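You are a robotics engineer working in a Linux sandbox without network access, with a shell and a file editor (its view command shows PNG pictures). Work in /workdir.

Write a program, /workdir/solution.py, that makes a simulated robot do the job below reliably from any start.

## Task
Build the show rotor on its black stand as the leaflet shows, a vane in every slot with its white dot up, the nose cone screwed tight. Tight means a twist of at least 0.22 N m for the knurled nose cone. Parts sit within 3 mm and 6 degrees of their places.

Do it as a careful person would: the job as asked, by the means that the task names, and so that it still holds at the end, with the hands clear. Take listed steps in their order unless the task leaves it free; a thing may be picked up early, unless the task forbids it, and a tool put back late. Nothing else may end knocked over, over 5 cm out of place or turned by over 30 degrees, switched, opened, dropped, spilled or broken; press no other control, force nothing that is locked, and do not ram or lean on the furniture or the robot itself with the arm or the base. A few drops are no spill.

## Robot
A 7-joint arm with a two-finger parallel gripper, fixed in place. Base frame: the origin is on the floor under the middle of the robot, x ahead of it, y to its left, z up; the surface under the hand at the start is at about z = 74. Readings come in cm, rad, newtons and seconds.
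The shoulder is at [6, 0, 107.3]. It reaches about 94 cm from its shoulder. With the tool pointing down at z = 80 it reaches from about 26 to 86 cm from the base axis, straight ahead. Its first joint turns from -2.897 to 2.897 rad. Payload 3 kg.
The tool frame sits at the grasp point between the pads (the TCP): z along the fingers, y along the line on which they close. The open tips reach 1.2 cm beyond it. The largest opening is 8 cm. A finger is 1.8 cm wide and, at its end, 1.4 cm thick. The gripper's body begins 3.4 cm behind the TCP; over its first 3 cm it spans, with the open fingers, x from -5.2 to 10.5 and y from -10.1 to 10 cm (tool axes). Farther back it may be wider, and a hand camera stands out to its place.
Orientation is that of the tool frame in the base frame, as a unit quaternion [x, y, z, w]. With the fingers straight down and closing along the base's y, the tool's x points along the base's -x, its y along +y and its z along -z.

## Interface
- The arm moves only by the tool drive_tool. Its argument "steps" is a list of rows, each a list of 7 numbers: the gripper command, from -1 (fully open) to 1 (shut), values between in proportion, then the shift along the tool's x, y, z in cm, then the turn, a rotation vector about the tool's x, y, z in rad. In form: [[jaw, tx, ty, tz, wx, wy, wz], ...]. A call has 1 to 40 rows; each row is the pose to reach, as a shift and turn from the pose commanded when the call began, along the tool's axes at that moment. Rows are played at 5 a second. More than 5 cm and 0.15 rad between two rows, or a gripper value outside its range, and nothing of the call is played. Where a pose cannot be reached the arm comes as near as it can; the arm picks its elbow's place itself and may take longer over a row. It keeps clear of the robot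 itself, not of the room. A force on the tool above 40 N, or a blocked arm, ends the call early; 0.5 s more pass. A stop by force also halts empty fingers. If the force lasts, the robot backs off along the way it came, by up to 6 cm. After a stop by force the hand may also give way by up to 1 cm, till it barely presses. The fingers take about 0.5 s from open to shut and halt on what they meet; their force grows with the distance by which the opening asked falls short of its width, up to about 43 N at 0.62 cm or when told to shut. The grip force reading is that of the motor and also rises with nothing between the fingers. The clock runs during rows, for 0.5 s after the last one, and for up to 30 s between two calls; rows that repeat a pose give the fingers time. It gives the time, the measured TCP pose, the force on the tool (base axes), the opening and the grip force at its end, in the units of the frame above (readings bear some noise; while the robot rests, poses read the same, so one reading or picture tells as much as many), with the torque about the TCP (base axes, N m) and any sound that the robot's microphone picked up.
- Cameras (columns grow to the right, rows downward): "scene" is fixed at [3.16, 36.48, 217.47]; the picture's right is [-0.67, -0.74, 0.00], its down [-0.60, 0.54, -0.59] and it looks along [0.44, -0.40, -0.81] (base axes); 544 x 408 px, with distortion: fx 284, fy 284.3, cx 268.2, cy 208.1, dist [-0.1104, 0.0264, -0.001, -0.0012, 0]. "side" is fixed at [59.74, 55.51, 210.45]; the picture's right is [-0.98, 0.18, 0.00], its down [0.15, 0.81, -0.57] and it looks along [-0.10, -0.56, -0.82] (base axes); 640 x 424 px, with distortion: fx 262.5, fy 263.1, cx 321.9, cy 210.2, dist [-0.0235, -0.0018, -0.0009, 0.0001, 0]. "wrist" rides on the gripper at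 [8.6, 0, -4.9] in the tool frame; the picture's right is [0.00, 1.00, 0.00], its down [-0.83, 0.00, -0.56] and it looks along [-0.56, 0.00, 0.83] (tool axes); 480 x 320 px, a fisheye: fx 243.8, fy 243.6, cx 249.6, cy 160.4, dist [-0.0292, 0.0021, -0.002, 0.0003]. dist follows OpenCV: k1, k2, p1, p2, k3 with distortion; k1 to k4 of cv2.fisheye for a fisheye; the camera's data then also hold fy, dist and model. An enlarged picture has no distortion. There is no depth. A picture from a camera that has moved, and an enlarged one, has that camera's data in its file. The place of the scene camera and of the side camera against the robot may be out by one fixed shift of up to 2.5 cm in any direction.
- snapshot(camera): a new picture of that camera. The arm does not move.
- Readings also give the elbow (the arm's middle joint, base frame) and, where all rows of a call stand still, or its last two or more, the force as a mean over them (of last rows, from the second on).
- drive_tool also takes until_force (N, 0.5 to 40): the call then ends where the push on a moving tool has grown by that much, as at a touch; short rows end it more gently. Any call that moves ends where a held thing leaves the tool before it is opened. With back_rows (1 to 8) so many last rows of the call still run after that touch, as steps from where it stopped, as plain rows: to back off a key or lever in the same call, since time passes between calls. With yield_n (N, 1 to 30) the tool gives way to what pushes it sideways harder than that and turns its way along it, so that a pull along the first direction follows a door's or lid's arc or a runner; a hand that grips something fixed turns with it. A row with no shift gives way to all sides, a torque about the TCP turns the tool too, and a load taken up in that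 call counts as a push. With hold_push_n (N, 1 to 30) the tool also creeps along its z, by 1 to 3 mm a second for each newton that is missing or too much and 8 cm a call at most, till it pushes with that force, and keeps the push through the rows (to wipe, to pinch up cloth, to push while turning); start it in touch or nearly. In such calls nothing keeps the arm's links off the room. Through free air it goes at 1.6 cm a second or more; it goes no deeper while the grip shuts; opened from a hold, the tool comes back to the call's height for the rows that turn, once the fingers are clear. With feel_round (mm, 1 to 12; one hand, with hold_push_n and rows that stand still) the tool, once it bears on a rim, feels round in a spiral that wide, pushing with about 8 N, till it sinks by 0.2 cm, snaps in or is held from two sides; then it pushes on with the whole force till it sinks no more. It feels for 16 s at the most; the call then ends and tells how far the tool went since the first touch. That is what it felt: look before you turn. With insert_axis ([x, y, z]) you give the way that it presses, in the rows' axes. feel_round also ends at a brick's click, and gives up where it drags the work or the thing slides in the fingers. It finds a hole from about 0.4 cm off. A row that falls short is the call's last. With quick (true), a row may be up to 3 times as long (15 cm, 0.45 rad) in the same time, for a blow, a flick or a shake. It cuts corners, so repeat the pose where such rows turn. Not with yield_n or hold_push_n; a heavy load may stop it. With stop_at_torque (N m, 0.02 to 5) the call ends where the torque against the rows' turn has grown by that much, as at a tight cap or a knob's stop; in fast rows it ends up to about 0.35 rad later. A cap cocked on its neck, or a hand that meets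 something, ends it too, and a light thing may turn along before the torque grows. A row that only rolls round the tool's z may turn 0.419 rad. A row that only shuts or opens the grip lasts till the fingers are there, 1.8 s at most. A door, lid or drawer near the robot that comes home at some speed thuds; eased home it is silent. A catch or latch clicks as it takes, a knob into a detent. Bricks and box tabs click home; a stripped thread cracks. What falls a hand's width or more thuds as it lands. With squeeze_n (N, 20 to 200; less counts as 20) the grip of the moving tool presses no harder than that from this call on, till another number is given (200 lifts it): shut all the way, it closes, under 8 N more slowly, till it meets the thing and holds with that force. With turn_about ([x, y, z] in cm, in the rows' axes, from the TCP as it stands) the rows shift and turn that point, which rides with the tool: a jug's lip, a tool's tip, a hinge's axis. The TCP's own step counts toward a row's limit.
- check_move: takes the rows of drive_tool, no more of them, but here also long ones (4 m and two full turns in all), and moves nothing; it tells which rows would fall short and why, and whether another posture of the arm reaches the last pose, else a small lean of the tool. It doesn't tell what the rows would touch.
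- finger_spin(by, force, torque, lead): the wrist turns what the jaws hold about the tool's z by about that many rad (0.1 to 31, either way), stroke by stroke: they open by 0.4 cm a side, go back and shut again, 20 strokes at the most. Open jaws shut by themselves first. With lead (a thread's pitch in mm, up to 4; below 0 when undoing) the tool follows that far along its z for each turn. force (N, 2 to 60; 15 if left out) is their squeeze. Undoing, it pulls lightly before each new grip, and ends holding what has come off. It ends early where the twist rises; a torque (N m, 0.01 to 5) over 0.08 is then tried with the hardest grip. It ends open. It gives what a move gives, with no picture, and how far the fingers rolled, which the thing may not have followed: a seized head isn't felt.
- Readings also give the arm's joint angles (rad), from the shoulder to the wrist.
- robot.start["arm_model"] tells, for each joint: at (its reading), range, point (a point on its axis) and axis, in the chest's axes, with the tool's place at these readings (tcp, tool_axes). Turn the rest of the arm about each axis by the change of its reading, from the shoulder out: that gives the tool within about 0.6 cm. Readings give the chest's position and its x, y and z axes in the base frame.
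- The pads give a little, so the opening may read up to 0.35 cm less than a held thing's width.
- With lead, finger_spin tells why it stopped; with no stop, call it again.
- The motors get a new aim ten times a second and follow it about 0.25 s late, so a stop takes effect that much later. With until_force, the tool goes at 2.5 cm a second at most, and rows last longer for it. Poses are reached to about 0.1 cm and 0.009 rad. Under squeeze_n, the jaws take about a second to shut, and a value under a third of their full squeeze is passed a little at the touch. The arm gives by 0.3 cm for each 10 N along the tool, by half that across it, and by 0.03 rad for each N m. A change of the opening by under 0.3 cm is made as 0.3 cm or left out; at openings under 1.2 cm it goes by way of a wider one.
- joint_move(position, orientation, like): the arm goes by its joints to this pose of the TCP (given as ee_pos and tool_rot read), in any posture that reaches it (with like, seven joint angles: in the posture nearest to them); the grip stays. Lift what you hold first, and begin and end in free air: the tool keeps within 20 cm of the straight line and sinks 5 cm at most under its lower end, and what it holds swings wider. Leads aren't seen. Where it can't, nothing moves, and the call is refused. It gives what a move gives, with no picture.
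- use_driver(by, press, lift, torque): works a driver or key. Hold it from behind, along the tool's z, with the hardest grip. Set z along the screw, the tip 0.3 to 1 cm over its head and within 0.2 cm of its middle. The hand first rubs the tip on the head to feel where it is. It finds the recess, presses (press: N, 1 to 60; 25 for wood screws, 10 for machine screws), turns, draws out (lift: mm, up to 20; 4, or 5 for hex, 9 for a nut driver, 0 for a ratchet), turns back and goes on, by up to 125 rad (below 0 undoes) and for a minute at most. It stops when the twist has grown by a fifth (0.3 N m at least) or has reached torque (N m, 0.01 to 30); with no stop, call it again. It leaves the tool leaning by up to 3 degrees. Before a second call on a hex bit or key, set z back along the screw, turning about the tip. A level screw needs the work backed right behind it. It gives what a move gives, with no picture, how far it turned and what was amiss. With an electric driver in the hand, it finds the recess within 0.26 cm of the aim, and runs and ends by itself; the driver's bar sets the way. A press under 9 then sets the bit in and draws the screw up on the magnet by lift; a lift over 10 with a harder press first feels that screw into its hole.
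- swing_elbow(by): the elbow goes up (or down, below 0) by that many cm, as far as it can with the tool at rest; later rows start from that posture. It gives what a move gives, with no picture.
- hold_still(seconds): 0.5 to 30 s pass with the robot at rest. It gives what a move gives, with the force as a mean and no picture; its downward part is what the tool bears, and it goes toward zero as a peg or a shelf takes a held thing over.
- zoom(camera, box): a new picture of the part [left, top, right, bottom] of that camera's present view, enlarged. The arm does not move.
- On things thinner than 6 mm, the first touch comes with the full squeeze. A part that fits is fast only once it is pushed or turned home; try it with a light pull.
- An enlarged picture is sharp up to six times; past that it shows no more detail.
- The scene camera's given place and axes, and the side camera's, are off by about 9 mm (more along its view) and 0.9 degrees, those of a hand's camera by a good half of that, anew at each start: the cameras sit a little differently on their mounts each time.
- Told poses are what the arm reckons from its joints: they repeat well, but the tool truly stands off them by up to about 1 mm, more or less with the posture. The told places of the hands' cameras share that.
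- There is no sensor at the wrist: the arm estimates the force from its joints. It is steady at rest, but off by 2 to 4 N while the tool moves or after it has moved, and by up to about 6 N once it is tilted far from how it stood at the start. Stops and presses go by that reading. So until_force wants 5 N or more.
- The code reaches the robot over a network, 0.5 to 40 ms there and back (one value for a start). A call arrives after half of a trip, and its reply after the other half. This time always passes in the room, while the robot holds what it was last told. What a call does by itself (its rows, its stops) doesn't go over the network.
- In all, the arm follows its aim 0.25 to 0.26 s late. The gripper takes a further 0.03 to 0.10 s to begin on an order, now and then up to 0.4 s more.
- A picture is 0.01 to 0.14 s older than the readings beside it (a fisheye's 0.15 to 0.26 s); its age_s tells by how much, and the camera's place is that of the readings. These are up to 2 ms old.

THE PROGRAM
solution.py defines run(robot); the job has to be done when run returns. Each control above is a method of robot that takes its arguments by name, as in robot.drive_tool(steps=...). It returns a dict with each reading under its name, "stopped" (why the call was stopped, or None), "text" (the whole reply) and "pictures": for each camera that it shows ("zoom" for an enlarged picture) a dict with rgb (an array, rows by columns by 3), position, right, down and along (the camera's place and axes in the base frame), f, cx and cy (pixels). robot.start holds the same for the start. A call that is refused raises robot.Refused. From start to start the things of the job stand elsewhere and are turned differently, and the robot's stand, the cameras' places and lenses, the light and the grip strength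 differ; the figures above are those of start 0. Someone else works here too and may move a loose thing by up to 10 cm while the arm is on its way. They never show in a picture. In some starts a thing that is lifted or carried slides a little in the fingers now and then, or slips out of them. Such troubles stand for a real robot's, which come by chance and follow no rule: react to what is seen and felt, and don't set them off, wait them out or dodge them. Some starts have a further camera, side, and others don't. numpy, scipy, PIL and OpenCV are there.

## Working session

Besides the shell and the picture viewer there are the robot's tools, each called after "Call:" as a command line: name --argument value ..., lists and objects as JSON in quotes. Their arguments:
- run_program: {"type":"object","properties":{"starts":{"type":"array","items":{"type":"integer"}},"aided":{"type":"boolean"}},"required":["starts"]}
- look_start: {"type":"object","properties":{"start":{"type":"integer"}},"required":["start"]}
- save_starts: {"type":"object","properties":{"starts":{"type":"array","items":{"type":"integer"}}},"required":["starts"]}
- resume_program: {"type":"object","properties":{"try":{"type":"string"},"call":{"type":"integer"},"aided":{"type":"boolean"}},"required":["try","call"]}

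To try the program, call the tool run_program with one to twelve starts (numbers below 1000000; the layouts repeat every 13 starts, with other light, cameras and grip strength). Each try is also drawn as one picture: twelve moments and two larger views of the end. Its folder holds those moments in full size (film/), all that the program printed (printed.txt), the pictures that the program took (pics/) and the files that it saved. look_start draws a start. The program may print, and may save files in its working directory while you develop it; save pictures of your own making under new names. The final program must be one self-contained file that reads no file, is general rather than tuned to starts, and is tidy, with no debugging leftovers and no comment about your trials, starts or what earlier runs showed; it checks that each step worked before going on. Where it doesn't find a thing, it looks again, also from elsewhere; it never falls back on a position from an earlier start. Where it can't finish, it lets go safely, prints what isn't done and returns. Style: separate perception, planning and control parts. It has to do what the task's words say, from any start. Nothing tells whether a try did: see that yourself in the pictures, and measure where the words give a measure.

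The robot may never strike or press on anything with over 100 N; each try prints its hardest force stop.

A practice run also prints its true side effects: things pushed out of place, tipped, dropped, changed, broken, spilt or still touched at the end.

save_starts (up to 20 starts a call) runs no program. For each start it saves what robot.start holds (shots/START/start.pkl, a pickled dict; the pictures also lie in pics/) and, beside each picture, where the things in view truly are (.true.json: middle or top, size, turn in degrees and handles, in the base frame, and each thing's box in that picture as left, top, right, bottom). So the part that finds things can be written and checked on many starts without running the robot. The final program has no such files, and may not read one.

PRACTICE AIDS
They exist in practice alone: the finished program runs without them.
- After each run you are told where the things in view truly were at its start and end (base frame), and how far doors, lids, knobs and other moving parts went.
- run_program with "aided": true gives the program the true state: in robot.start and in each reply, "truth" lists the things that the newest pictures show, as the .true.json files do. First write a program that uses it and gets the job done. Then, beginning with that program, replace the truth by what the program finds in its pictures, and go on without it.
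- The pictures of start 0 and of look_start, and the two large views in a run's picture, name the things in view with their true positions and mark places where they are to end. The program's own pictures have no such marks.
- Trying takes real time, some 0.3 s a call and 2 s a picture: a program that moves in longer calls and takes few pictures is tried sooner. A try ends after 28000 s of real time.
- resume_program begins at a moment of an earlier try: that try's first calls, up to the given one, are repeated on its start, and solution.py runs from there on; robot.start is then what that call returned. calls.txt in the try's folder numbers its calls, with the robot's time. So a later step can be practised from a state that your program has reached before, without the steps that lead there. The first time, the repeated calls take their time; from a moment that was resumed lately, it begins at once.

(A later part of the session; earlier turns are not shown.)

```bash
cd /workdir && cat src/p5_planning.py
```

```text
# ======================================================================================================
# Planning
# ======================================================================================================

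ORDER = [DISC] + [VANE] * SLOTS + [PLATE, CONE]
OPEN = 8.0
STRETCHED_ELBOW = 0.55
ELBOW_SWINGS = (0, 0.45, -0.45, 0.85, -0.85)
HOVER = 7.0
CLEAR = {DISC: 6.0, VANE: 2.15, PLATE: 3.2, CONE: 1.15}
HUB_FOOT = {DISC: DISC_TOP, PLATE: 0.37, CONE: 0}
DETOUR = 4.0
UNDERSIDE, SKIM = 4.4, 0.4


class Kinematics:
    """The arm's geometry from the start readings; every method works on batches of postures."""

    def __init__(self, start):
        model = start["arm_model"]
        chest = pose(np.array(start["chest axes"]).T, start["chest position"])
        self.zero = np.array(model["at"])
        self.low, self.high = np.array(model["range"]).T
        self.points = moved(chest, model["point"])
        self.axes = unit(np.array(model["axis"]) @ chest[:3, :3].T)
        self.tool = chest @ pose(np.array(model["tool_axes"]).T, model["tcp"])
        self.shoulder = self.points[0]

    def forward(self, q):
        """Tool poses, and the points and axes of the joints."""
        total = np.tile(np.eye(4), (len(q), 1, 1))
        points, axes = np.empty((2, len(q), 7, 3))
        for j in range(7):
            points[:, j] = total[:, :3, :3] @ self.points[j] + total[:, :3, 3]
            axes[:, j] = total[:, :3, :3] @ self.axes[j]
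            turn = rotation(np.outer(q[:, j] - self.zero[j], self.axes[j]))
            total = total @ pose(turn, self.points[j] - turn @ self.points[j])
        return total @ self.tool, points, axes

    def solve(self, goals, q, rounds=25):
        """Postures for tool poses, found from q with the elbow swung as it is there, and which reach their pose."""
        q = np.array(np.broadcast_to(q, (len(goals), 7)))
        todo, reached = np.arange(len(q)), np.zeros(len(q), bool)
        for _ in range(rounds):
            tool, points, axes = self.forward(q[todo])
            error = difference(goals[todo], tool) / [30, 30, 30, 1, 1, 1]
            jacobian = np.concatenate([np.cross(axes, tool[:, None, :3, 3] - points) / 30, axes], axis=2)
            jacobian[:, 2] = 0
            gram = jacobian.transpose(0, 2, 1) @ jacobian + 1e-3 * np.eye(6)
            step = (jacobian @ np.linalg.solve(gram, error[..., None]))[..., 0]
            q[todo] += step / np.maximum(1, np.abs(step).max(axis=1, keepdims=True) / 0.4)
            q[:, 3] = np.maximum(q[:, 3], STRETCHED_ELBOW)
            reached[todo] = np.abs(error).max(axis=1) < 1e-3
            todo = np.flatnonzero(~reached)
            if not len(todo):
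                break
        return q, reached

    def leeway(self, q):
        return np.minimum(q - self.low, self.high - q).min(axis=-1)

    def follow(self, goals, q):
        """Postures for tool poses close to that of q, and whether the arm gets to all of them."""
        postures, reached = self.solve(np.asarray(goals), q)
        return postures, reached.all() and self.leeway(postures).min() > 0.04 and np.abs(postures - q).max() < 1.3

    def raised(self, q, height):
        """The postures changed so that the tool is at least about this high, as far as the joints allow."""
        tools = self.forward(q)[0]
        rise = height - tools[:, 2, 3]
        higher = self.solve(shift(np.outer(rise, Z)) @ tools, q)[0]
        return np.where(rise[:, None] > 1, np.clip(higher, self.low + 0.08, self.high - 0.08), q)

    def postures(self, tools):
        """Elbow-up postures for tool poses, and how awkward each is (infinite where out of reach)."""
        index, swing = spread(np.arange(len(tools)), ELBOW_SWINGS)
        bearing = heading(tools[index, :3, 3] - self.shoulder)
        q = np.tile([0, 0.4, 0, 1.9, 0, 0.6, 0], (len(index), 1))
        q[:, 0], q[:, 2], q[:, 6] = bearing - swing, swing, np.pi + bearing - heading(tools[index, :3, 0])
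        q, reached = self.solve(tools[index], q)
        q[:, 6] = (q[:, 6] - self.low[6]) % (2 * np.pi) + self.low[6]
        leeway = self.leeway(q)
        cost = 0.4 * np.abs(swing) + 2 * np.maximum(0, [0.35 - leeway, 0.9 - q[:, 3], 0.25 - np.abs(q[:, 5])]).sum(axis=0)
        cost = np.where(reached & (leeway > 0.12) & (np.abs(q[:, 4]) < 1.7), cost, np.inf).reshape(len(tools), -1)
        return q.reshape(len(tools), -1, 7)[np.arange(len(tools)), cost.argmin(axis=1)], cost.min(axis=1)


class Space:
    """The room that the hand has among some things, above the table."""

    def __init__(self, things, table):
        points = np.vstack([moved(thing.pose, thing.shape.surface(0.8 if thing.shape is LEAFLET else 0.25))
                            for thing in things] + [np.zeros((1, 3))])
        self.table, self.points = table, np.ascontiguousarray(points[np.argsort(points[:, 2])].T, np.float32)
        self.tall = cKDTree(np.vstack([points[points[:, 2] > table + 11], np.zeros(3)]))

    def room(self, tools, boxes, most=2.0):
        """The least distance, up to `most`, between things or table and boxes that ride with the tool."""
        def gaps(points, low, high):
            return np.maximum(low[:, None] - points, points - high[:, None]).max(axis=0)

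        boxes, least = boxes.astype(np.float32), most
        for tool in np.asarray(tools, np.float32):
            lowest = tool[2, 3] + (boxes * tool[2, :3]).min(axis=1).sum(axis=1).min()
            near = tool[:3, :3].T @ (self.points[:, np.searchsorted(self.points[2], lowest - most):] - tool[:3, 3:])
            near = near.compress(gaps(near, boxes.min(axis=(0, 1)), boxes.max(axis=(0, 1))) < most, axis=1)
            least = min(least, 2.5 * (lowest - self.table), *(gaps(near, *box).min(initial=most) for box in boxes))
        return float(least)

    def forearm_clear(self, points):
        """Whether the forearm stays off the tall things, for the joints' points of some postures."""
        return self.tall.query(np.linspace(points[:, 3], points[:, 5], 6))[0].min() > 8


def padded_hand(width, load=None):
    """The hand's boxes, those of its body with a margin, and one round the points of what it holds."""
    boxes = hand_boxes(width)
    boxes[2 * len(FINGER_BOXES):] += [[-0.25], [0.25]]
    return boxes if load is None else np.concatenate([boxes, [[load.min(axis=0), load.max(axis=0)]]])


def released(width):
    """The opening at which the jaws are clear of what they held."""
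    return float(np.clip(width + 1.2, 1.7, OPEN))


def viewpoint(lens, target, distance, yaw, pitch, aside=0.0):
    """The tool pose that shows the target at this distance, `aside` rad to the right of the picture's middle."""
    tool = fingers_down(yaw, pitch)
    return shift(target - point_of(tool @ lens.mount, distance * unit((np.tan(aside), 0, 1)))) @ tool


def plan_route(kinematics, space, start, goal, boxes):
    """The postures to swing through from one posture to another: up, across as low as is free, and down."""
    def room(first, last):
        tools, points, _ = kinematics.forward(np.linspace(first, last, 4 + int(10 * np.abs(last - first).max())))
        return space.room(tools, boxes) if space.forearm_clear(points) else -np.inf

    ends = np.array([start, goal])
    allowed = [min(0.3, space.room([tool], boxes) - 0.15) for tool in kinematics.forward(ends)[0]]
    for needed in (1.2, 0.4):
        for height in space.table + np.array([0, 13, 17, 23, 32, 42]):
            first, last = kinematics.raised(ends, height)
            if room(first, last) > needed and room(start, first) > allowed[0] and room(last, goal) > allowed[1]:
                legs = 1 + int(np.abs(last - first)[:2].max() / 1.2)
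                stops = np.vstack([start, np.linspace(first, last, legs + 1), goal])
                return stops[1:][np.abs(np.diff(stops, axis=0)).max(axis=1) > 1e-3]
    return None


@dataclass
class Plan:
    """A pose for the tool, the pose from which it comes with the arm's posture there, the jaws' opening, and how
    far a thing has to go sideways before it is lifted."""
    tool: np.ndarray
    hover: np.ndarray
    joints: np.ndarray
    width: float
    cost: float
    aside: tuple = (0, 0, 0)


def cheapest(kinematics, hovers, costs, assess):
    """The best plan among some whose hover poses are given. `assess(index, joints)` gives one of the plans with
    its further cost, or None; it is only asked about those that are in reach and can still win."""
    best = None
    for chunk in np.array_split(np.argsort(costs, kind="stable"), 1 + len(costs) // 60):
        if best and costs[chunk[0]] >= best.cost:
            break
        postures, awkward = kinematics.postures(hovers[chunk])
        for k in np.argsort(costs[chunk] + awkward):
            cost = costs[chunk[k]] + awkward[k]
            plan = assess(chunk[k], postures[k]) if cost < (best.cost if best else np.inf) else None
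            if plan:
                plan.cost += cost
                best = plan if not best or plan.cost < best.cost else best
    return best


def tightness(room):
    """The cost of working with little room round the hand."""
    return np.interp(room, [0.12, 0.25, 0.5], [5, 1, 0]) if room > 0.12 else np.inf


def tip_drop(tools):
    """How far the fingertips reach below the tool's point when they are nearly shut."""
    return np.abs(tools[..., 2, :3]) @ (0.9, 1.6, 1.2)


def hub_grasps(thing, table):
    """Tool poses that take a round part across its hub; as for vane_grasps."""
    lean = lean_of(thing.pose)
    if lean > 0.8:
        return knurl_grasps(thing, table)
    yaw, pitch = spread(np.radians(np.arange(0, 360, 15)), np.radians([0, 12, -12, 24, 35, 45]))
    tools = fingers_down(yaw, pitch)
    tools[:, 2, 3] = HUB_FOOT[thing.shape] + 0.25 + tip_drop(tools)
    return (thing.pose if lean > 0.05 else shift(thing.pose[:3, 3])) @ tools, 4 * np.abs(pitch), np.zeros(len(tools), bool)


def knurl_grasps(cone, table):
    """Tool poses that take the cone where it lies on its side; those that lean far to its nose can stand it up."""
    side, skew, pitch = spread([0, np.pi], np.radians([0, 12, -12]), np.radians([50, 44, -25, 0, 24]))
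    tools = shift(point_of(cone.pose, 0.9 * Z)) @ fingers_down(heading(cone.pose[:3, 2]) + side + skew, pitch)
    turns_up = np.where(side == 0, pitch < -0.4, pitch > 0.7) & (skew == 0)
    tools[:, 2, 3] = np.maximum(tools[:, 2, 3], table + 0.25 + tip_drop(tools))
    return tools, DETOUR * (2 - turns_up) + 5 * np.abs(skew) + np.abs(pitch - 0.87) / 3, np.zeros(len(tools), bool)


def vane_grasps(vane, table):
    """Tool poses that take a vane by its blade, by its platform or lengthwise, their costs, and which of them
    are on the blade."""
    lean = lean_of(vane.pose)
    lying = 0.8 < lean < np.pi - 0.8
    rows = [(side, along, skew) for side in (np.pi, 0) for along in ((0.9,) if lying else (2.75, 4.0, 1.42))
            for skew in np.radians([0, 15, -15, 30, -30])]
    rows += [(side, VANE_LENGTH / 2, skew) for side in (np.pi / 2, -np.pi / 2) for skew in np.radians([0, 12, -12])]
    row, pitch, roll, raised = spread(np.arange(len(rows)), np.radians([12, 0, 24, 36, 48, -12, -24]),
                                      np.radians([0, 15, -15]), [0, 0.45])
    side, along, skew = np.array(rows)[row].T
    tools = fingers_down(heading(vane.pose[:3, 0]) + side + skew, pitch) @ spin(X, roll)
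    places = moved(vane.pose, np.outer(along, X) + Z * VANE_HEIGHT / 2)
    places[:, 2] = np.maximum(table, places[:, 2] - 1.2) + 0.25 + raised + tip_drop(tools)
    tools[:, :3, 3] = places
    lengthwise, on_blade = along == VANE_LENGTH / 2, (along == 2.75) | (along == 4.0)
    costs = 3 * np.abs(skew) * (1 + lengthwise) + 4 * np.abs(roll) + 2 * raised + 0.6 * (along == 4.0)
    if lean < 0.8:
        direct = on_blade & (side == np.pi) & (pitch >= 0) & (pitch < 0.5)
        return tools, costs + np.abs(pitch - 0.2) + 0.6 * (pitch == 0) + DETOUR * ~direct + 0.5 * lengthwise, on_blade
    from_dot_side = -tools[:, :3, 2] @ vane.pose[:3, 2] > 0.3 if lying else True
    turns_up = lengthwise & ((pitch > 0.8) | (pitch < -0.4)) & from_dot_side & (skew == 0) & (roll == 0)
    return tools, costs + DETOUR + (DETOUR + np.abs(pitch)) * ~turns_up, on_blade


def any_grasps(thing, table):
    """Tool poses that get some hold on a thing, however it lies; as for vane_grasps."""
    yaw, pitch, roll = spread(np.radians(np.arange(0, 360, 12)), np.radians([0, 15, -15, -28, 30, 45, 58]),
                              np.radians([0, 16, -16]))
    turns = fingers_down(yaw, pitch) @ spin(X, roll)
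    skew = np.arcsin(np.abs(np.clip(turns[:, :3, 1] @ thing.pose[:3, 0 if thing.shape is VANE else 2], -1, 1)))
    if thing.shape is VANE:
        holds = [((along, 0, VANE_HEIGHT / 2), skew, 0.8) for along in (0.6, 1.4, 2.75, 4.0, 5.6)]
        holds.append((VANE.middle, np.pi / 2 - skew, 0.3))
    else:
        holds = [(Z * (HUB_FOOT[thing.shape] + 1.2), skew, 0.2)]
    tools, costs = [], []
    for point, off, allowed in holds:
        for back in (0, 0.7):
            held = shift(point_of(thing.pose, point)) @ turns @ shift(-back * Z)
            held[:, 2, 3] = np.maximum(held[:, 2, 3], table + 0.2 + tip_drop(held))
            tools.append(held[off < allowed])
            costs.append((3 * DETOUR + 3 * off / allowed + np.abs(pitch) + 3 * np.abs(roll) + back)[off < allowed])
    return np.concatenate(tools), np.concatenate(costs), np.zeros(sum(map(len, costs)), bool)


def pinch(tool, thing, on_blade):
    """The tool centred on what lies between its fingers, and the width of that."""
    points = moved(inverse(tool), thing.cloud)
    if on_blade:
        along = tool[:3, :3].T @ thing.pose[:3, 0]
        root = points[(thing.shape.cloud[:, 0] < 1.61) & (points[:, 2] < 1.4), 0]
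        slid = along * max(0, 1.12 + np.max(root * np.sign(along[0]), initial=-9)) / abs(along[0])
        tool, points = tool @ shift(slid), points - slid
    across = points[(np.abs(points[:, 0]) < 1.0) & (points[:, 2] < 1.3), 1]
    if len(across) < 10:
        return tool, np.inf
    return tool @ shift(Y * (across.max() + across.min()) / 2), np.ptp(across)


def squared(shape, grip):
    """The pose in the tool frame that a part takes when the pads press it flat."""
    if shape is not VANE:
        return grip
    along = inverse(grip)[0, 3]
    faces = grip[:3, :3] @ rotation(X * blade_twist(along + 0.33) * (along > PLATFORM_END + 0.5))
    normal = grip[:3, 0] if abs(grip[1, 0]) > 0.7 else faces[:, 1 + np.abs(faces[1, 1:]).argmax()]
    turn = np.cross(normal * np.sign(normal[1]), Y)
    return pose(rotation(unit(turn) * np.arcsin(np.linalg.norm(turn)))) @ grip


def fit_to_mount(shape, grip):
    """Whether a part that lies so in the fingers can be put in its place under the camera's eye."""
    tool = inverse(grip)
    pitch, roll = np.arcsin(np.clip(tool[2, :2], -1, 1))
    if tool[2, 2] > -0.8 or pitch < -0.15:
        return False
    if shape is VANE:
        return tool[0, 0] < -0.8 and abs(roll) < 0.3 and 2.4 < tool[0, 3] < 4.8
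    return shape is not CONE or (tool[2, 2] < -0.998 and np.linalg.norm(grip[:2, 3]) < 0.2)


def seats_on(rotor):
    """The poses in which the next part may sit on the parts that are mounted."""
    shape = ORDER[len(rotor) - 1]
    if shape is DISC:
        return rotor[0].pose @ shift(FLANGE_TOP * Z) @ spin(Z, np.array([0, np.pi]))
    if shape is VANE:
        slots = rotor[1].pose @ spin(Z, 2 * np.pi * np.arange(SLOTS) / SLOTS) @ shift((SLOT_RADIUS + 0.035, 0, SLOT_FLOOR))
        return np.array([slot for slot in slots if all(apart(slot, vane.pose)[0] > 1 for vane in rotor[2:])][:1])
    height = SLOT_FLOOR + VANE_HEIGHT + PLATE_TOP * (shape is CONE)
    return rotor[1].pose @ shift(height * Z) @ spin(Z, np.radians(np.arange(0, 360, 15)))


def finished(rotor):
    """The rotor as it will be."""
    rotor = list(rotor)
    for shape in ORDER[len(rotor) - 1:]:
        rotor.append(Thing(shape, seats_on(rotor)[0]))
    return rotor


def plan_seat(kinematics, space, shape, grip, seats, width):
    """The best of the tool poses that put a held part on one of its seats."""
    tools, boxes = seats @ inverse(grip), padded_hand(released(width))
    hovers, inward = shift((CLEAR[shape] + 2.5) * Z) @ tools, heading(kinematics.shoulder - seats[0, :3, 3])

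    def assess(k, joints):
        cost = tightness(space.room([tools[k], shift(2 * Z) @ tools[k]], boxes, 0.5))
        if np.isfinite(cost) and kinematics.follow(tools[[k]], joints)[1]:
            return Plan(tools[k], hovers[k], joints, width, cost)
        return None

    return cheapest(kinematics, hovers, 0.1 * (1 - np.cos(heading(tools[:, :3, 0]) - inward)), assess)


def ways_out(space, thing):
    """The level shifts, the shortest first, that bring a thing to where it can be lifted straight up."""
    roof, cloud = cKDTree(space.points[:2, space.points[2] > space.table + UNDERSIDE].T), thing.cloud[::3]

    def touches(tree, points, gap):
        return np.isfinite(tree.query(points[:, :tree.m], distance_upper_bound=gap)[0]).any()

    if thing.middle[2] > space.table + UNDERSIDE or not touches(roof, cloud, 0.25):
        return [np.zeros(3)]
    solid, ways = cKDTree(space.points.T), []
    for direction in ring(circle(1, 24), 0):
        for way in np.outer(np.arange(1, 14), direction):
            if touches(solid, cloud + SKIM * Z + way, 0.15):
                break
            if not touches(roof, cloud + way, 0.5):
                ways.append(way)
                break
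    return sorted(ways, key=np.linalg.norm)


def plan_grasp(kinematics, space, thing, seats=None, tried=(), like=None, grasps=None):
    """The best way to take a thing; one that lets it go straight to one of the seats costs less than DETOUR.
    Tool poses like those tried before are shunned, and those turned like a given one preferred."""
    tools, costs, on_blade = (grasps or (vane_grasps if thing.shape is VANE else hub_grasps))(thing, space.table)
    itself, inward, exits = Space([thing], -np.inf), heading(kinematics.shoulder - thing.middle), ways_out(space, thing)
    bias = 0.1 * (1 - np.cos(heading(tools[:, :3, 0]) - inward)) + (0 if like is None else apart(tools, like)[1] > 0.45)
    bias += sum(3.0 * (np.array(apart(tools, tool)).T < (1.0, 0.3)).all(axis=1) for tool in tried)

    def gets_out(tool, span, aside):
        shifts = np.vstack([SKIM * Z + np.outer([0.3, 0.6, 1], aside), aside + np.outer([1.5, 3, 5, HOVER], Z)])
        return space.room(shift(shifts[3 * (not aside.any()):]) @ tool, padded_hand(span), 0.2) > 0.1

    def assess(k, joints):
        tool, span = pinch(tools[k], thing, on_blade[k])
        way = tool @ shift(np.outer([0, -1.5, -3.5, -HOVER], Z))
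        options = []
        for width in np.clip([span + 1.3, span + 0.7], 1.5, OPEN) if span < OPEN - 0.6 else ():
            if space.room(way[:1], padded_hand(width), 0.2) > 0.12 and itself.room(way[:1], hand_boxes(width), 0.1) > 0.08:
                options.append((tightness(space.room(way, padded_hand(width), 0.5)) + 0.3 * len(options), width))
        cost, width = min(options, default=(np.inf, 0))
        aside = None if np.isinf(cost) else next((aside for aside in exits if gets_out(tool, span, aside)), None)
        if aside is None:
            return None
        postures, reached = kinematics.follow([way[-1], tool, shift(aside) @ tool], joints)
        if not reached or not space.forearm_clear(kinematics.forward(postures)[1]):
            return None
        grip = squared(thing.shape, inverse(tool) @ thing.pose)
        if seats is not None and costs[k] < DETOUR and not (
                fit_to_mount(thing.shape, grip) and plan_seat(kinematics, space, thing.shape, grip, seats, span)):
            cost += DETOUR
        return Plan(tool, way[-1], postures[0], width, cost, tuple(aside))

    return cheapest(kinematics, tools @ shift(-HOVER * Z), costs + bias, assess) if exits else None


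def at_ease(plan, thing):
    """Whether a grasp is there, and hardly costlier than it has to be for a thing that lies so."""
    return plan is not None and plan.cost < DETOUR * ((thing.shape is VANE) + (lean_of(thing.pose) > 0.8)) + 1.5


def free_spot(kinematics, scene, space):
    """A clear place on the table beside the stand, in easy reach."""
    spots = Ground(scene.on_table(scene.stand.middle), 27, 1.5).points.reshape(-1, 3)
    from_stand, from_arm = (np.linalg.norm((spots - at)[:, :2], axis=1) for at in (scene.stand.middle, kinematics.shoulder))
    clear = np.minimum(cKDTree(space.points[:2].T).query(spots[:, :2])[0], from_stand - 11)
    merit = np.minimum(clear, 10) - 0.1 * from_stand - 0.5 * np.maximum(0, np.abs(from_arm - 48) - 10)
    return spots[np.where(from_stand < 27, merit, -np.inf).argmax()]


def plan_rest(kinematics, space, shape, grip, spot, width):
    """The best tool pose that sets a held part down at the spot: upright if the grip allows, or tilted so little
    that it rights itself; else on another side, and at worst just as it hangs from the fingers."""
    rolls, tilts, yaws = [0, 90, -90, 180], np.arange(-21, 22, 7), np.radians(np.arange(0, 360, 20))
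    if shape is not VANE:
        rolls, tilts, grip = [0], np.arange(-36, 37, 4), grip @ spin(Z, heading(grip[1, :3]))
    yaw, roll, tilt = spread(yaws, np.radians(rolls), np.radians(tilts))
    turns = np.concatenate([spin(Z, yaw) @ spin(X, roll + tilt), fingers_down(yaws) @ pose(grip[:3, :3])])
    tools = resting(shape, shift(spot) @ turns @ shift(-shape.middle), space.table) @ inverse(grip)
    costs = 4 * np.abs(roll) + 8 * np.abs(tilt) + 0.3 * (1 - np.cos(yaw - heading(spot - kinematics.shoulder)))
    costs, boxes = np.r_[costs, np.full(len(yaws), 20)], padded_hand(released(width))
    hovers, usable = shift(4 * Z) @ tools, np.flatnonzero(tools[:, 2, 2] < -0.55)

    def hard_to_take(k):
        if k >= len(yaw):
            return False
        settled = resting(shape, shift(spot) @ spin(Z, yaw[k]) @ spin(X, roll[k]) @ shift(-shape.middle), space.table)
        again = plan_grasp(kinematics, space, Thing(shape, settled))
        return again is None or again.cost > 1.5 + DETOUR * (roll[k] != 0)

    def assess(index, joints):
        k = usable[index]
        for drop in (0, 0.2, 0.4, 0.8, 1.5):
            tool = shift(drop * Z) @ tools[k]
            if space.room([tool, tool @ shift(-HOVER * Z)], boxes, 0.5) > 0.15 and kinematics.follow([tool], joints)[1]:
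                return Plan(tool, hovers[k], joints, width, 2 * drop + 6 * (drop > 0.5) + 2 * hard_to_take(k))
        return None

    return cheapest(kinematics, hovers[usable], costs[usable], assess)
```

```bash
cd /workdir && cat src/p6_control.py; sed -n 1,230p src/p7_job.py
```

```text
# ======================================================================================================
# Control
# ======================================================================================================


class Setback(Exception):
    """A step did not go as planned."""


class Arm:
    """The robot's calls in terms of poses. `tool` is the pose as read, `aim` the pose as commanded."""

    def __init__(self, robot):
        self.robot = robot
        self.jaw = -1.0
        self._read(robot.start)
        self.aim = self.tool

    def _read(self, reply):
        self.reply = reply
        self.tool = pose(Rotation.from_quat(reply["tool_rot"]).as_matrix(), reply["ee_pos"])
        self.joints = np.array(reply["joint angles"])
        self.width = reply["width"]
        self.force = np.array(reply["force"])

    @property
    def gripping(self):
        return self.jaw == 1 and self.width > 0.12

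    def _settle(self, goal):
        """Whether the last call ended at its goal; if not, the aim is taken from the readings."""
        distance, angle = apart(goal, self.tool)
        arrived = not self.reply["stopped"] and distance < 0.35 and angle < 0.03
        self.aim = goal if arrived else self.tool
        return arrived

    def _rows(self, goals, step):
        rows, last = [], np.zeros(6)
        for goal in goals:
            twist = difference(inverse(self.aim) @ goal, np.eye(4))
            change = twist - last
            count = int(max(np.linalg.norm(change[:3]) / step, np.linalg.norm(change[3:]) / min(0.14, step / 8))) + 1
            rows += [[self.jaw, *(last + change * k / count).tolist()] for k in range(1, count + 1)]
            last = twist
        return rows

    def line(self, *goals, step=4.0, **options):
        """Goes straight through the poses, by at most `step` a row, and rests at the last."""
        rows = self._rows(goals, step)
        while len(rows) > 38:
            step *= 1.2
            rows = self._rows(goals, step)
        self._read(self.robot.drive_tool(steps=rows + rows[-1:], **options))
        return self._settle(goals[-1])

    def swing(self, goal, joints):
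        """Goes by the joints to a pose, in the posture nearest to the given one."""
        self._read(self.robot.joint_move(position=goal[:3, 3].tolist(), like=joints.tolist(),
                                         orientation=Rotation.from_matrix(goal[:3, :3]).as_quat().tolist()))
        return self._settle(goal)

    def expect(self, arrived):
        if not arrived:
            raise Setback(f"the arm did not arrive ({(self.reply['stopped'] or 'it fell short').split(';')[0]})")

    def reach(self, *goals, step=4.0):
        """Goes straight through the poses, all the way."""
        self.expect(self.line(*goals, step=step))

    def withdraw(self, goal, step=2.0):
        """Goes straight towards a pose, as far as the joints allow."""
        self.expect(self.line(goal, step=step) or not self.reply["stopped"])

    def jaws(self, width, **options):
        self.jaw = float(np.clip(1 - 2 * width / OPEN, -1, 1))
        self._read(self.robot.drive_tool(steps=[[self.jaw, 0, 0, 0, 0, 0, 0]] * 3, **options))

    def screw(self, angle, torque, lead):
        """Turns what the jaws hold, following its thread, and opens them. Tells how far they rolled, and whether
        the twist stopped them."""
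        self._read(self.robot.finger_spin(by=angle, force=25, torque=torque, lead=lead))
        self.aim, self.jaw = self.tool, 1 - 2 * self.width / OPEN
        return self.reply["fingers rolled"], bool(self.reply["stopped"])

    def twists(self, step, count):
        """Rolls the tool clockwise step by step, and yields the torque read against it after each step."""
        for _ in range(count):
            self.line(self.aim @ spin(Z, step))
            yield -self.tool[:3, 2] @ self.reply["torque"]

    def enlarge(self, box):
        return self.robot.zoom(camera="wrist", box=box)["pictures"]["zoom"]


# ======================================================================================================
# The job
# ======================================================================================================


NAMES = {DISC: "disc", VANE: "vane", PLATE: "locking plate", CONE: "nose cone"}
TIGHT = 0.26                            # N m, with a margin for the noise of the reading
THREAD_LEAD, THREAD_ANGLE = 1.25, 34.0  # mm a turn; rad from the first touch to the seat
KNURL_GRIP = 1.4                        # height of the tool's point over the cone's bottom
SURVEYS = [(44, 46, (-30, 0, 30)), (32, 40, (-42, -14, 14, 42)), (56, 38, (-36, -12, 12, 36))]
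ROUND_THE_ROTOR = [(0, 0.5), (2.1, -0.2), (1.1, -0.3), (0, -0.3), (-1.1, -0.3), (-2.1, -0.2)]


class Job:
    def __init__(self, robot):
        self.arm, self.kinematics = Arm(robot), Kinematics(robot.start)
        self.lens, self.scene = Lens(robot.start["pictures"]["wrist"]), Scene()
        self.held, self.grip = None, None
        self.tried_grasps, self.tight = [], False

    @property
    def missing(self):
        return ORDER[max(len(self.scene.rotor) - 1, 0):]

    def bearing(self, point):
        return heading(point - self.kinematics.shoulder)

    def space(self, without=None):
        return Space(self.scene.besides(without), self.scene.table)

    # ---- Moving and looking

    def travel(self, goal, joints=None):
        """Goes through free air to a pose, after backing out of any tight place."""
        arm, space = self.arm, self.space(self.held)
        boxes = padded_hand(arm.width, moved(self.grip, self.held.shape.cloud) if self.held else None)
        if joints is None:
            (joints,), (cost,) = self.kinematics.postures(goal[None])
            if np.isinf(cost) or space.room([goal], boxes) < 1.5:
                raise Setback("a viewpoint is out of reach")
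        for _ in range(3):
            if space.room([arm.tool, shift(2 * Z) @ arm.tool, shift(4 * Z) @ arm.tool], boxes, 0.5) < 0.3:
                ways = [shift(np.outer([1, 2, 3], back)) @ arm.aim for back in (Z, -arm.aim[:3, 2])]
                arm.withdraw(max(ways, key=lambda way: space.room(way, boxes, 0.2))[-1])
        route = plan_route(self.kinematics, space, arm.joints, joints, boxes)
        if route is None:
            raise Setback("there is no free way")
        for posture in route[:-1]:
            self.swing(posture)
        self.swing(joints, goal)

    def swing(self, joints, goal=None, halvings=2):
        """Goes to a posture, in shorter legs if the robot refuses."""
        try:
            self.arm.expect(self.arm.swing(self.kinematics.forward(joints[None])[0][0] if goal is None else goal, joints))
        except self.arm.robot.Refused as refusal:
            if not halvings:
                raise Setback(f"a move was refused ({refusal})") from refusal
            self.swing((self.arm.joints + joints) / 2, None, halvings - 1)
            self.swing(joints, goal, halvings - 1)

    def picture(self, box):
        return View(self.arm.enlarge(box), self.lens, self.arm.tool[:3, 3], self.arm.width)

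    def look(self, target, radius):
        return self.picture(self.lens.box(self.arm.tool, target, radius))

    def overview(self, bearing, aside, out=44, height=46):
        """Wide pictures from high above."""
        place = self.scene.on_table(self.kinematics.shoulder) + out * level(bearing) + aside * level(bearing + np.pi / 2)
        self.travel(shift(place + height * Z) @ fingers_down(bearing + np.pi, -0.05))
        lefts = [(aside < 0) * 105 + 90] if abs(aside) > 20 else [50, 235]
        return [self.picture([left, 0, left + 215, 215]) for left in lefts]

    def find_stand(self):
        ahead = self.bearing(self.arm.tool[:3, 3])
        for bearing in ahead + np.array([0, 0.9, -0.9, 1.7, -1.7]):
            views = self.overview(bearing, 0)
            centre = self.scene.on_table(self.kinematics.shoulder + 55 * level(bearing))
            stand, support = self.scene.find_round(STAND, views, centre, 50)
            if support > 0.4:
                self.scene.rotor = [stand]
                return
        raise Setback("the stand was not found")

    def look_round(self, out, height, asides):
        views = []
        for aside in asides:
            with suppress(Setback):
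                views += self.overview(self.bearing(self.scene.stand.middle), aside, out, height)
        if not views:
            raise Setback("the table cannot be overlooked")
        return views

    def calibrate(self):
        stand, views = self.scene.stand, []
        target, inward = point_of(stand.pose, 4 * Z), self.bearing(stand.middle) + np.pi
        for turn, pitch, distance, aside in [(0, 0.0, 26, 0.45), (0, 0.5, 22, -0.45), (-1.5, 0.5, 30, 0.4),
                                             (-1.5, 0.1, 22, -0.1), (1.3, 0.4, 22, 0.1), (1.3, 0.0, 28, -0.4)]:
            with suppress(Setback):
                self.travel(viewpoint(self.lens, target, distance, inward + turn, pitch, aside))
                views.append(self.look(target, 7))
        if len(views) < 4:
            raise Setback("the stand cannot be seen from enough sides")
        stand.pose, support = calibrate(self.lens, views, stand.pose)
        if support < 0.55:
            raise Setback("the stand's pose is unclear")
        self.scene.table = stand.pose[2, 3]

    def get_bearings(self):
        self.scene = Scene()
        self.find_stand()
        views = self.look_round(*SURVEYS[0])
        self.lens.balance(views)
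        self.scene.find_furniture(views)
        self.calibrate()
        self.survey(views)

    def survey(self, views=(), close_views=(), first=0):
        """Finds the furniture and the loose parts, from further places while some parts are not seen."""
        scene, views, before = self.scene, list(views), self.scene.loose
        for k in range(len(SURVEYS)):
            if k or not views:
                views += self.look_round(*SURVEYS[(first + k) % len(SURVEYS)])
            if not k:
                scene.find_furniture(views)
            scene.find_parts(views, self.missing, close_views, before)
            if len(scene.loose) == len(self.missing):
                break

    # ---- Taking and leaving parts

    def inspect(self, thing):
        """Measures a loose thing, and those close to it, from where the hand is."""
        if not self.scene.inspect(thing, self.look(thing.middle, thing.shape.radius + 0.8)):
            self.scene.lose(thing)
            raise Setback(f"the {NAMES[thing.shape]} is not where it was")
        for other in self.scene.near(thing, 5):
            if other in self.scene.loose and not other.measured and self.lens.covers(self.arm.tool, other.middle):
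                self.scene.inspect(other, self.look(other.middle, other.shape.radius + 0.8))

    def plan_grasp(self, thing, seats=None, like=None):
        plan = partial(plan_grasp, self.kinematics, self.space(thing), thing, seats, self.tried_grasps, like)
        return plan() or plan(grasps=any_grasps)

    def approach(self, thing, seats):
        """Brings the open hand over a loose thing; gives the grasp that suits it as seen from there."""
        plan = self.plan_grasp(thing, seats)
        for _ in range(4):
            if plan is None:
                raise Setback(f"there is no way to take the {NAMES[thing.shape]}")
            self.arm.jaws(plan.width)
            self.travel(plan.hover, plan.joints)
            self.inspect(thing)
            plan = self.plan_grasp(thing, seats, self.arm.tool)
            if plan and apart(plan.tool, self.arm.tool)[1] < 0.45 and self.kinematics.follow([plan.tool], self.arm.joints)[1]:
                return plan
        raise Setback(f"the {NAMES[thing.shape]}'s pose is unclear")

    def ease_to(self, goal, force):
        """Goes straight to a pose, slowly at the end, or until something is met; tells how far short it stopped."""
        distance = apart(goal, self.arm.aim)[0]
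        last_steps = between(goal, self.arm.aim, np.array([0.6, 0.35, 0.15, 0]) / max(distance, 0.6))
        self.arm.line(*last_steps, step=0.6, until_force=force)
        return apart(goal, self.arm.tool)[0]

    def descend(self, plan):
        """Goes from above a grasp down to it, with open jaws."""
        arm = self.arm
        if abs(plan.width - arm.width) > 0.3:
            arm.jaws(plan.width)
        arm.reach(plan.hover, plan.tool @ shift(-(HOVER if any(plan.aside) else 3) * Z))
        if self.ease_to(plan.tool, 9) > 0.3:
            arm.withdraw(plan.hover)
            raise Setback("the fingers met something")
        if arm.reply["stopped"]:
            arm.withdraw(shift(0.12 * Z) @ arm.aim)

    def pick(self, thing, seats=None):
        """Takes a thing and measures how it lies in the fingers."""
        arm, plan = self.arm, self.approach(thing, seats)
        self.tried_grasps.append(plan.tool)
        self.descend(plan)
        arm.jaws(0)
        grip = inverse(arm.tool) @ thing.pose
        self.held, self.grip = thing, squared(thing.shape, grip)
        if thing in self.scene.rotor:
            self.scene.rotor.remove(thing)
            self.scene.loose.append(thing)
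        if any(plan.aside):
            raised = shift(SKIM * Z) @ arm.aim
            arm.expect(arm.line(raised, shift(plan.aside) @ raised, step=0.5, until_force=12))
        arm.withdraw(shift(HOVER * Z) @ arm.aim)
        self.check_grip([self.grip, grip])

    def check_grip(self, guesses=None, radius=None):
        """Measures the held part afresh; gives the view."""
        shape = self.held.shape
        if not self.arm.gripping:
            raise Setback(f"the fingers hold no {NAMES[shape]}")
        view = self.look(point_of(self.arm.tool @ self.grip, shape.middle), radius or shape.radius + 0.5)
        self.held.pose = view.tool @ self.grip
        found = measure_held(shape, view, view.tool @ np.array(guesses or [self.grip]), self.scene.near(self.held, 6))
        if found is None:
            raise Setback(f"the {NAMES[shape]} is not in the fingers as it should be")
        self.held.pose, self.grip = found, inverse(view.tool) @ found
        return view

    def let_go(self):
        arm = self.arm
        self.held.pose = arm.tool @ self.grip
        arm.jaws(released(arm.width))
        self.held = None
        arm.withdraw(arm.aim @ shift(-HOVER * Z))

    def set_down(self):
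        """Puts the held part on a free spot."""
        thing, space = self.held, self.space(self.held)
        spot = free_spot(self.kinematics, self.scene, space)
        for _ in range(2):
            planned = self.grip
            plan = plan_rest(self.kinematics, space, thing.shape, self.grip, spot, self.arm.width)
            if plan is None:
                raise Setback(f"there is no way to set the {NAMES[thing.shape]} down")
            self.travel(plan.hover, plan.joints)
            with suppress(Setback):
                self.check_grip()
            if not self.has_slid(planned):
                break
        self.ease_to(shift(0.02 * Z) @ plan.tool, 7)
```

```bash
cd /workdir && sed -n 230,480p src/p7_job.py; cat dev/hooks.py
```

```text
        self.ease_to(shift(0.02 * Z) @ plan.tool, 7)
        self.let_go()
        thing.set_aside = True

    def has_slid(self, grip):
        return np.greater(apart(grip @ shift(self.held.shape.middle), self.grip @ shift(self.held.shape.middle)), (0.3, 0.1)).any()

    @cache
    def hemmed_in(self, thing):
        """Whether the growing rotor would keep the hand from a loose part."""
        scene = self.scene
        if thing.shape is DISC or scene.from_stand(thing) > 20:
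            return False
        space = Space(finished(scene.rotor) + scene.furniture, scene.table)
        return scene.at_rotor(thing) or not at_ease(plan_grasp(self.kinematics, space, thing), thing)

    def make_room(self):
        while things := [thing for thing in self.scene.loose[::-1] if not thing.set_aside and self.hemmed_in(thing)]:
            self.pick(self.choose(things))
            self.set_down()

    def choose(self, things):
        """The first of these things that can be taken, or else what is in their way: a loose thing, or at worst a
        mounted vane that hangs over one."""
        scene, first = self.scene, things[0]
        neighbours = [other for thing in things for other in scene.near(thing, 10, scene.loose) if not other.set_aside]
        if first.measured and scene.at_rotor(first) and PLATE in self.missing:
            neighbours += sorted(scene.rotor[2:], key=lambda vane: np.linalg.norm(vane.middle - first.middle))[:3]
        for thing in dict.fromkeys(things + neighbours):
            if self.plan_grasp(thing):
                return thing
        scene.lose(first)
        raise Setback("no part can be taken")

    # ---- Mounting

    def fetch(self, shape, seats):
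        """Takes a part of this shape, by way of the table if need be, and plans how it goes on a seat."""
        things = sorted((thing for thing in self.scene.loose if thing.shape is shape), key=self.scene.from_stand)
        if not things:
            raise Setback(f"the {NAMES[shape]} was not found")
        for _ in range(6):
            thing = self.choose(things)
            self.pick(thing, seats if thing.shape is shape else None)
            if thing.shape is shape:
                things = [thing]
                if self.plan_seat(seats):
                    return
            self.set_down()
        raise Setback(f"the {NAMES[shape]} cannot be taken the right way")

    def plan_seat(self, seats):
        shape = self.held.shape
        return fit_to_mount(shape, self.grip) and plan_seat(self.kinematics, self.space(self.held), shape, self.grip,
                                                           seats, self.arm.width)

    def carry(self, seats):
        """Carries the held part to above one of the seats; gives that seat."""
        for _ in range(3):
            planned, plan = self.grip, self.plan_seat(seats)
            if not plan:
                break
            self.travel(plan.hover, plan.joints)
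            self.check_grip()
            if not self.has_slid(planned):
                return plan.tool @ planned
        raise Setback(f"the {NAMES[self.held.shape]} has turned in the fingers")

    def line_up(self, seat):
        """Brings the held part to just above a seat, by what the camera sees of it and of the rotor. Gives the
        tool's pose for that, and the seat as seen."""
        arm, thing, rotor = self.arm, self.held, self.scene.rotor
        base, above = rotor[1 if thing.shape in (VANE, PLATE) else -1], shift(CLEAR[thing.shape] * Z)
        on_base, seen = inverse(base.pose) @ seat, base.pose
        goal = shift(0.4 * Z) @ above @ seat @ inverse(self.grip)
        for _ in range(5):
            arm.line(goal, step=1.0, until_force=10)
            view = self.check_grip(radius=5.0)
            seen = measure_mounted(base.shape, view, seen, [other for other in rotor if other is not base] + [thing])
            wanted = above @ seen @ on_base
            goal = wanted @ inverse(thing.pose) @ arm.aim
            gap = difference(wanted, thing.pose)
            if np.linalg.norm(gap[:2]) < 0.12 and abs(gap[2]) < 0.7 and np.linalg.norm(gap[3:]) < 0.03:
                return goal, seen @ on_base
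            if not fit_to_mount(thing.shape, self.grip):
                break
            goal = shift(0.2 * Z) @ goal
        raise Setback(f"the {NAMES[thing.shape]} does not line up")

    def lower(self, seats):
        """Lowers the held part onto a seat; gives that seat. Further tries vary the distance from the camera, which
        is what one picture tells least well."""
        arm, thing = self.arm, self.held
        for farther in (0, 0.08, -0.08):
            goal, seat = self.line_up(self.carry(seats))
            goal = shift(-farther * level(heading(goal[:3, 0]))) @ goal
            arm.line(goal, shift(-(CLEAR[thing.shape] + 0.1) * Z) @ goal, step=0.4, until_force=10)
            self.check_grip(radius=5.0)
            if thing.pose[2, 3] - seat[2, 3] < (1.05 if thing.shape is CONE else 0.25):
                return seat
            arm.withdraw(shift(2 * Z) @ goal, step=1.0)
            self.check_grip()
        raise Setback(f"the {NAMES[thing.shape]} does not go on")

    def twist_home(self):
        """One slow stroke with the hardest grip; tells whether the twist, less what the open hand reads, got
        to its mark."""
        arm, opening, twists = self.arm, self.arm.width, []
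        start = arm.aim @ spin(Z, -np.clip(arm.joints[6] + 1.2 - self.kinematics.high[6], 0, 1.2))
        arm.withdraw(start)
        idle = np.mean(list(arm.twists(0.1, 9)))
        arm.withdraw(start)
        arm.jaws(0)
        for twist in arm.twists(0.05, 18):
            twists.append(twist - idle)
            tight = sum(twists[-4:]) / 4 > TIGHT
            if tight:
                break
        arm.jaws(opening)
        return tight

    def tighten(self):
        """Runs the cone down its thread, with the fingers kept low on the knurl, until it is measured to be tight."""
        arm, to_go, seat = self.arm, THREAD_ANGLE, seats_on(self.scene.rotor[:-1])[0]
        for _ in range(8):
            rolled, stopped = arm.screw(np.clip(to_go, 2, 16), 1.2 * TIGHT, THREAD_LEAD)
            to_go = 0 if stopped else max(0, to_go - rolled)
            height = seat[2, 3] + KNURL_GRIP + 0.1 * THREAD_LEAD * to_go / (2 * np.pi)
            arm.line(shift((height - arm.tool[2, 3]) * Z) @ arm.aim, step=0.4, until_force=9)
            if not to_go and self.twist_home():
                arm.withdraw(shift(HOVER * Z) @ arm.aim)
                self.tight = self.seated(CONE, [seat], self.scene.rotor[:-1]) is not None
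                break
        if not self.tight:
            raise Setback("the nose cone is not tight on its seat")

    def seated(self, shape, seats, others):
        """The part as it sits on one of the seats, seen from where the hand is; None if none sits there."""
        view = self.look(point_of(seats[0], shape.middle), shape.radius + 1.5)
        return next(filter(None, (sits_on(seat, shape, view, others) for seat in seats)), None)

    def mount(self):
        """Mounts the next part."""
        scene, shape, seats = self.scene, self.missing[0], seats_on(self.scene.rotor)
        self.fetch(shape, seats)
        thing, seat = self.held, self.lower(seats)
        if shape is CONE:
            mounted, self.held = Thing(CONE, seat), None
        else:
            self.let_go()
            mounted = self.seated(shape, [seat], scene.rotor)
        if mounted is None:
            raise Setback(f"the {NAMES[shape]} does not sit in its place")
        scene.loose.remove(thing)
        scene.rotor.append(mounted)
        self.tried_grasps = []

    def return_to_cone(self):
        """Brings the open jaws round the cone that already stands on the stud."""
        plan = self.plan_grasp(self.scene.rotor[-1], seats_on(self.scene.rotor[:-1]))
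        if plan is None or plan.cost > DETOUR:
            raise Setback("there is no way to turn the nose cone")
        self.arm.jaws(plan.width)
        self.travel(plan.hover, plan.joints)
        self.descend(plan)

    # ---- The whole job

    def advance(self):
        """Does the next step of the leaflet."""
        if self.missing:
            self.make_room()
            self.mount()
        else:
            self.return_to_cone()
        if not self.missing:
            self.tighten()

    def free_hand(self):
        """Sets down what is still in the fingers, and opens them."""
        if self.held:
            self.arm.jaws(0)
            if self.arm.gripping:
                with suppress(Setback):
                    self.check_grip()
                self.set_down()
            else:
                self.scene.loose.remove(self.held)
        self.held = None
        self.arm.jaws(max(self.arm.width, 2.0))

    def face_rotor(self, height, distance, turn, pitch):
        """Turns the camera on a point of the rotor's axis; gives that point."""
        target = point_of(self.scene.stand.pose, height * Z)
        self.travel(viewpoint(self.lens, target, distance, self.bearing(target) + np.pi + turn, pitch))
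        return target

    def take_stock(self, attempt):
        """Finds out afresh whether the next part has come to sit on the rotor, and where the others are."""
        self.free_hand()
        rotor, turn, close_views = self.scene.rotor, (0, -0.4, 0.4)[(attempt - 1) % 3], []
        self.face_rotor(8, 21, 3 * turn, 0.35)
        del rotor[len(ORDER):]
        shape, seat = self.missing[0], seats_on(rotor)[0]
        mounted = self.seated(shape, [seat, shift(0.6 * Z) @ seat] if shape is CONE else [seat], rotor)
        rotor += [mounted] if mounted else []
        if not self.missing:
            self.scene.loose = []
            return
        for side, pitch in ROUND_THE_ROTOR:
            with suppress(Setback):
                close_views.append(self.look(self.face_rotor(4, 33, side + turn, pitch), 14))
        self.survey(close_views=close_views, first=(attempt - 1) // 2)

    def persist(self, step, tries):
        for attempt in range(tries):
            try:
                if attempt and step != self.get_bearings:
                    self.take_stock(attempt)
                return step()
            except (Setback, self.arm.robot.Refused) as setback:
                print(f"Setback: {setback}.")
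        raise Setback("the same step failed again and again")

    def build(self):
        self.persist(self.get_bearings, 3)
        while not self.tight:
            self.persist(self.advance, 14)


def run(robot):
    job = Job(robot)
    try:
        job.build()
        print("The rotor is built and its nose cone is tight.")
    except Setback as setback:
        left = [f"mounting the {NAMES[shape]}" for shape in job.missing] + ["tightening the nose cone"]
        print(f"Gave up: {setback}. Not done: {', '.join(left)}.")
    finally:
        with suppress(Setback):
            job.free_hand()
            job.arm.withdraw(shift(8 * Z) @ job.arm.aim)


import pickle, time, sys, traceback
np.set_printoptions(precision=3,suppress=True,linewidth=170)
LOG=[]; FITS=[]; SCENES=[]; TAG=['']
def show(T): return ' '.join(['%.2f'%v for v in T[:3,3]]+['%.1f'%v for v in np.degrees(Rotation.from_matrix(T[:3,:3]).as_euler('xyz'))])
SHORT={STAND:'stand',DISC:'disc',VANE:'vane',PLATE:'plate',CONE:'cone',HOLDER:'holder',LEAFLET:'leaflet'}
_vi=View.__init__
def _view(self,picture,lens,place,width):
    _vi(self,picture,lens,place,width); self.no=len(LOG); pic=dict(picture); pic['rgb']=cv2.imencode('.png',pic['rgb'])[1]
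    LOG.append(dict(pic=pic,place=np.array(place),width=width,tag=TAG[0])); SCENES.append([(SHORT[t.shape],t.pose.copy(),'r' if t in JOB[0].scene.rotor else 'h' if t is JOB[0].held else 'l') for t in JOB[0].scene.things])
View.__init__=_view
JOB=[None]; _ji=Job.__init__
def _job(self,robot): _ji(self,robot); JOB[0]=self
Job.__init__=_job
OUT=open('dev.txt','w')
def say(m): OUT.write(f"[{JOB[0].arm.reply.get('t',0):.0f}] {m}\n"); OUT.flush()
def _wrap(cls,name,fmt,pre=None):
    f=getattr(cls,name)
    def g(self,*a,**k):
        if pre:
            m=pre(self,a,k)
            if m: say(m)
        r=f(self,*a,**k); m=fmt and fmt(self,r,a,k)
        if m: say(m)
        return r
    setattr(cls,name,g)
_fit=fit
def fit(shape,views,guess,freedom,slacks,others=()):
    r=_fit(shape,views,guess,freedom,slacks,others); FITS.append((SHORT[shape],[v.no for v in views],guess,r[0],r[1],freedom)); return r
def last(name):
    s=[f[4] for f in FITS if f[0]==name and f[1]==[len(LOG)-1]]
    return '' if not s else '%.2f'%s[0] if len(s)==1 else '%.2f>%.2f(%d)'%(s[0],max(s),len(s))
def tag(t):
    def pre(s,a,k): TAG[0]=t
    return pre
_si=Setback.__init__
def _setback(self,*a): _si(self,*a); say(f'!! #{len(LOG)-1} {a[0]} <{" ".join(f.name for f in traceback.extract_stack()[-5:-1] if f.name!="g")}> '+(last(SHORT[JOB[0].held.shape]) if JOB[0].held else ''))
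Setback.__init__=_setback
_wrap(Job,'overview',None,tag('survey')); _wrap(Job,'calibrate',lambda s,r,a,k:'cal '+show(s.scene.stand.pose),tag('cal'))
_wrap(Job,'find_stand',None,tag('first')); _wrap(Job,'pick',None,tag('pick'))
_wrap(Job,'survey',lambda s,r,a,k:f'survey #{len(LOG)-1} '+' '.join(f'{SHORT[t.shape][0]}({t.middle[0]:.0f},{t.middle[1]:.0f})' for t in s.scene.loose+s.scene.furniture))
_so=sits_on
def sits_on(seat,shape,view,others):
    r=_so(seat,shape,view,others); say(f' #{view.no} MOUNTED {len(others)} '+('yes' if r is not None else 'NO')+f' sup {last(SHORT[shape])}'); return r
_wrap(Arm,'screw',lambda s,r,a,k:f'  screw {s.reply["stopped"]} rolled {s.reply.get("fingers rolled")} z {s.tool[2,3]} {[k for k in s.reply if "sound" in k or "hear" in k]}')
_wrap(Job,'set_down',None,lambda s,a,k:' set down')
_wrap(Job,'plan_grasp',lambda s,r,a,k:(r is None and f'  no grasp {SHORT[a[0].shape]} {show(a[0].pose)}') or (len(a)>2 and r.cost>1.5 and f'  grasp cost {r.cost:.1f}'))
_sw=Arm.swing
def _swing(self,goal,joints):
    try: return _sw(self,goal,joints)
    except self.robot.Refused as e: say(f'  REFUSED {str(e)[:150]} from {self.joints.round(2)} to {joints.round(2)}'); raise
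Arm.swing=_swing
_wrap(Scene,'inspect',lambda s,r,a,k:f' #{a[1].no} inspect {SHORT[a[0].shape]} {r} {show(a[0].pose)} sup {last(SHORT[a[0].shape])}')
_wrap(Job,'check_grip',lambda s,r,a,k:f' #{r.no} grip {show(inverse(s.grip)@spin(X,np.pi))} w {s.arm.width} sup {last(SHORT[s.held.shape])} z {s.held.pose[2,3]-s.scene.table:.2f}')
_wrap(Job,'line_up',lambda s,r,a,k:f'  lined up: base {FITS[-1][4]:.2f} corr {difference(r[0],s.arm.aim).round(2)} q {s.arm.joints.round(1)}')
_wrap(Arm,'line',lambda s,r,a,k:(not r) and f'  line {str(s.reply["stopped"])[:50]} off {difference(s.tool,a[-1]).round(2)} F {s.force} T {s.reply["torque"]} q {s.joints.round(2)}')
_wrap(Arm,'swing',lambda s,r,a,k:(not r) and f'  swing {s.reply["stopped"]} off {difference(s.tool,a[0]).round(2)} q {s.joints.round(2)} like {a[1].round(2)}')
_run=run
def run(robot):
    try: _run(robot)
    finally:
        job=JOB[0]
        pickle.dump(dict(log=LOG,fits=FITS,scenes=SCENES,mount=job.lens.mount,cast=job.lens.cast,table=job.scene.table,start={k:v for k,v in robot.start.items() if k!='pictures'},things=[(SHORT[t.shape],t.pose) for t in job.scene.things]),open('log.pkl','wb'))
```

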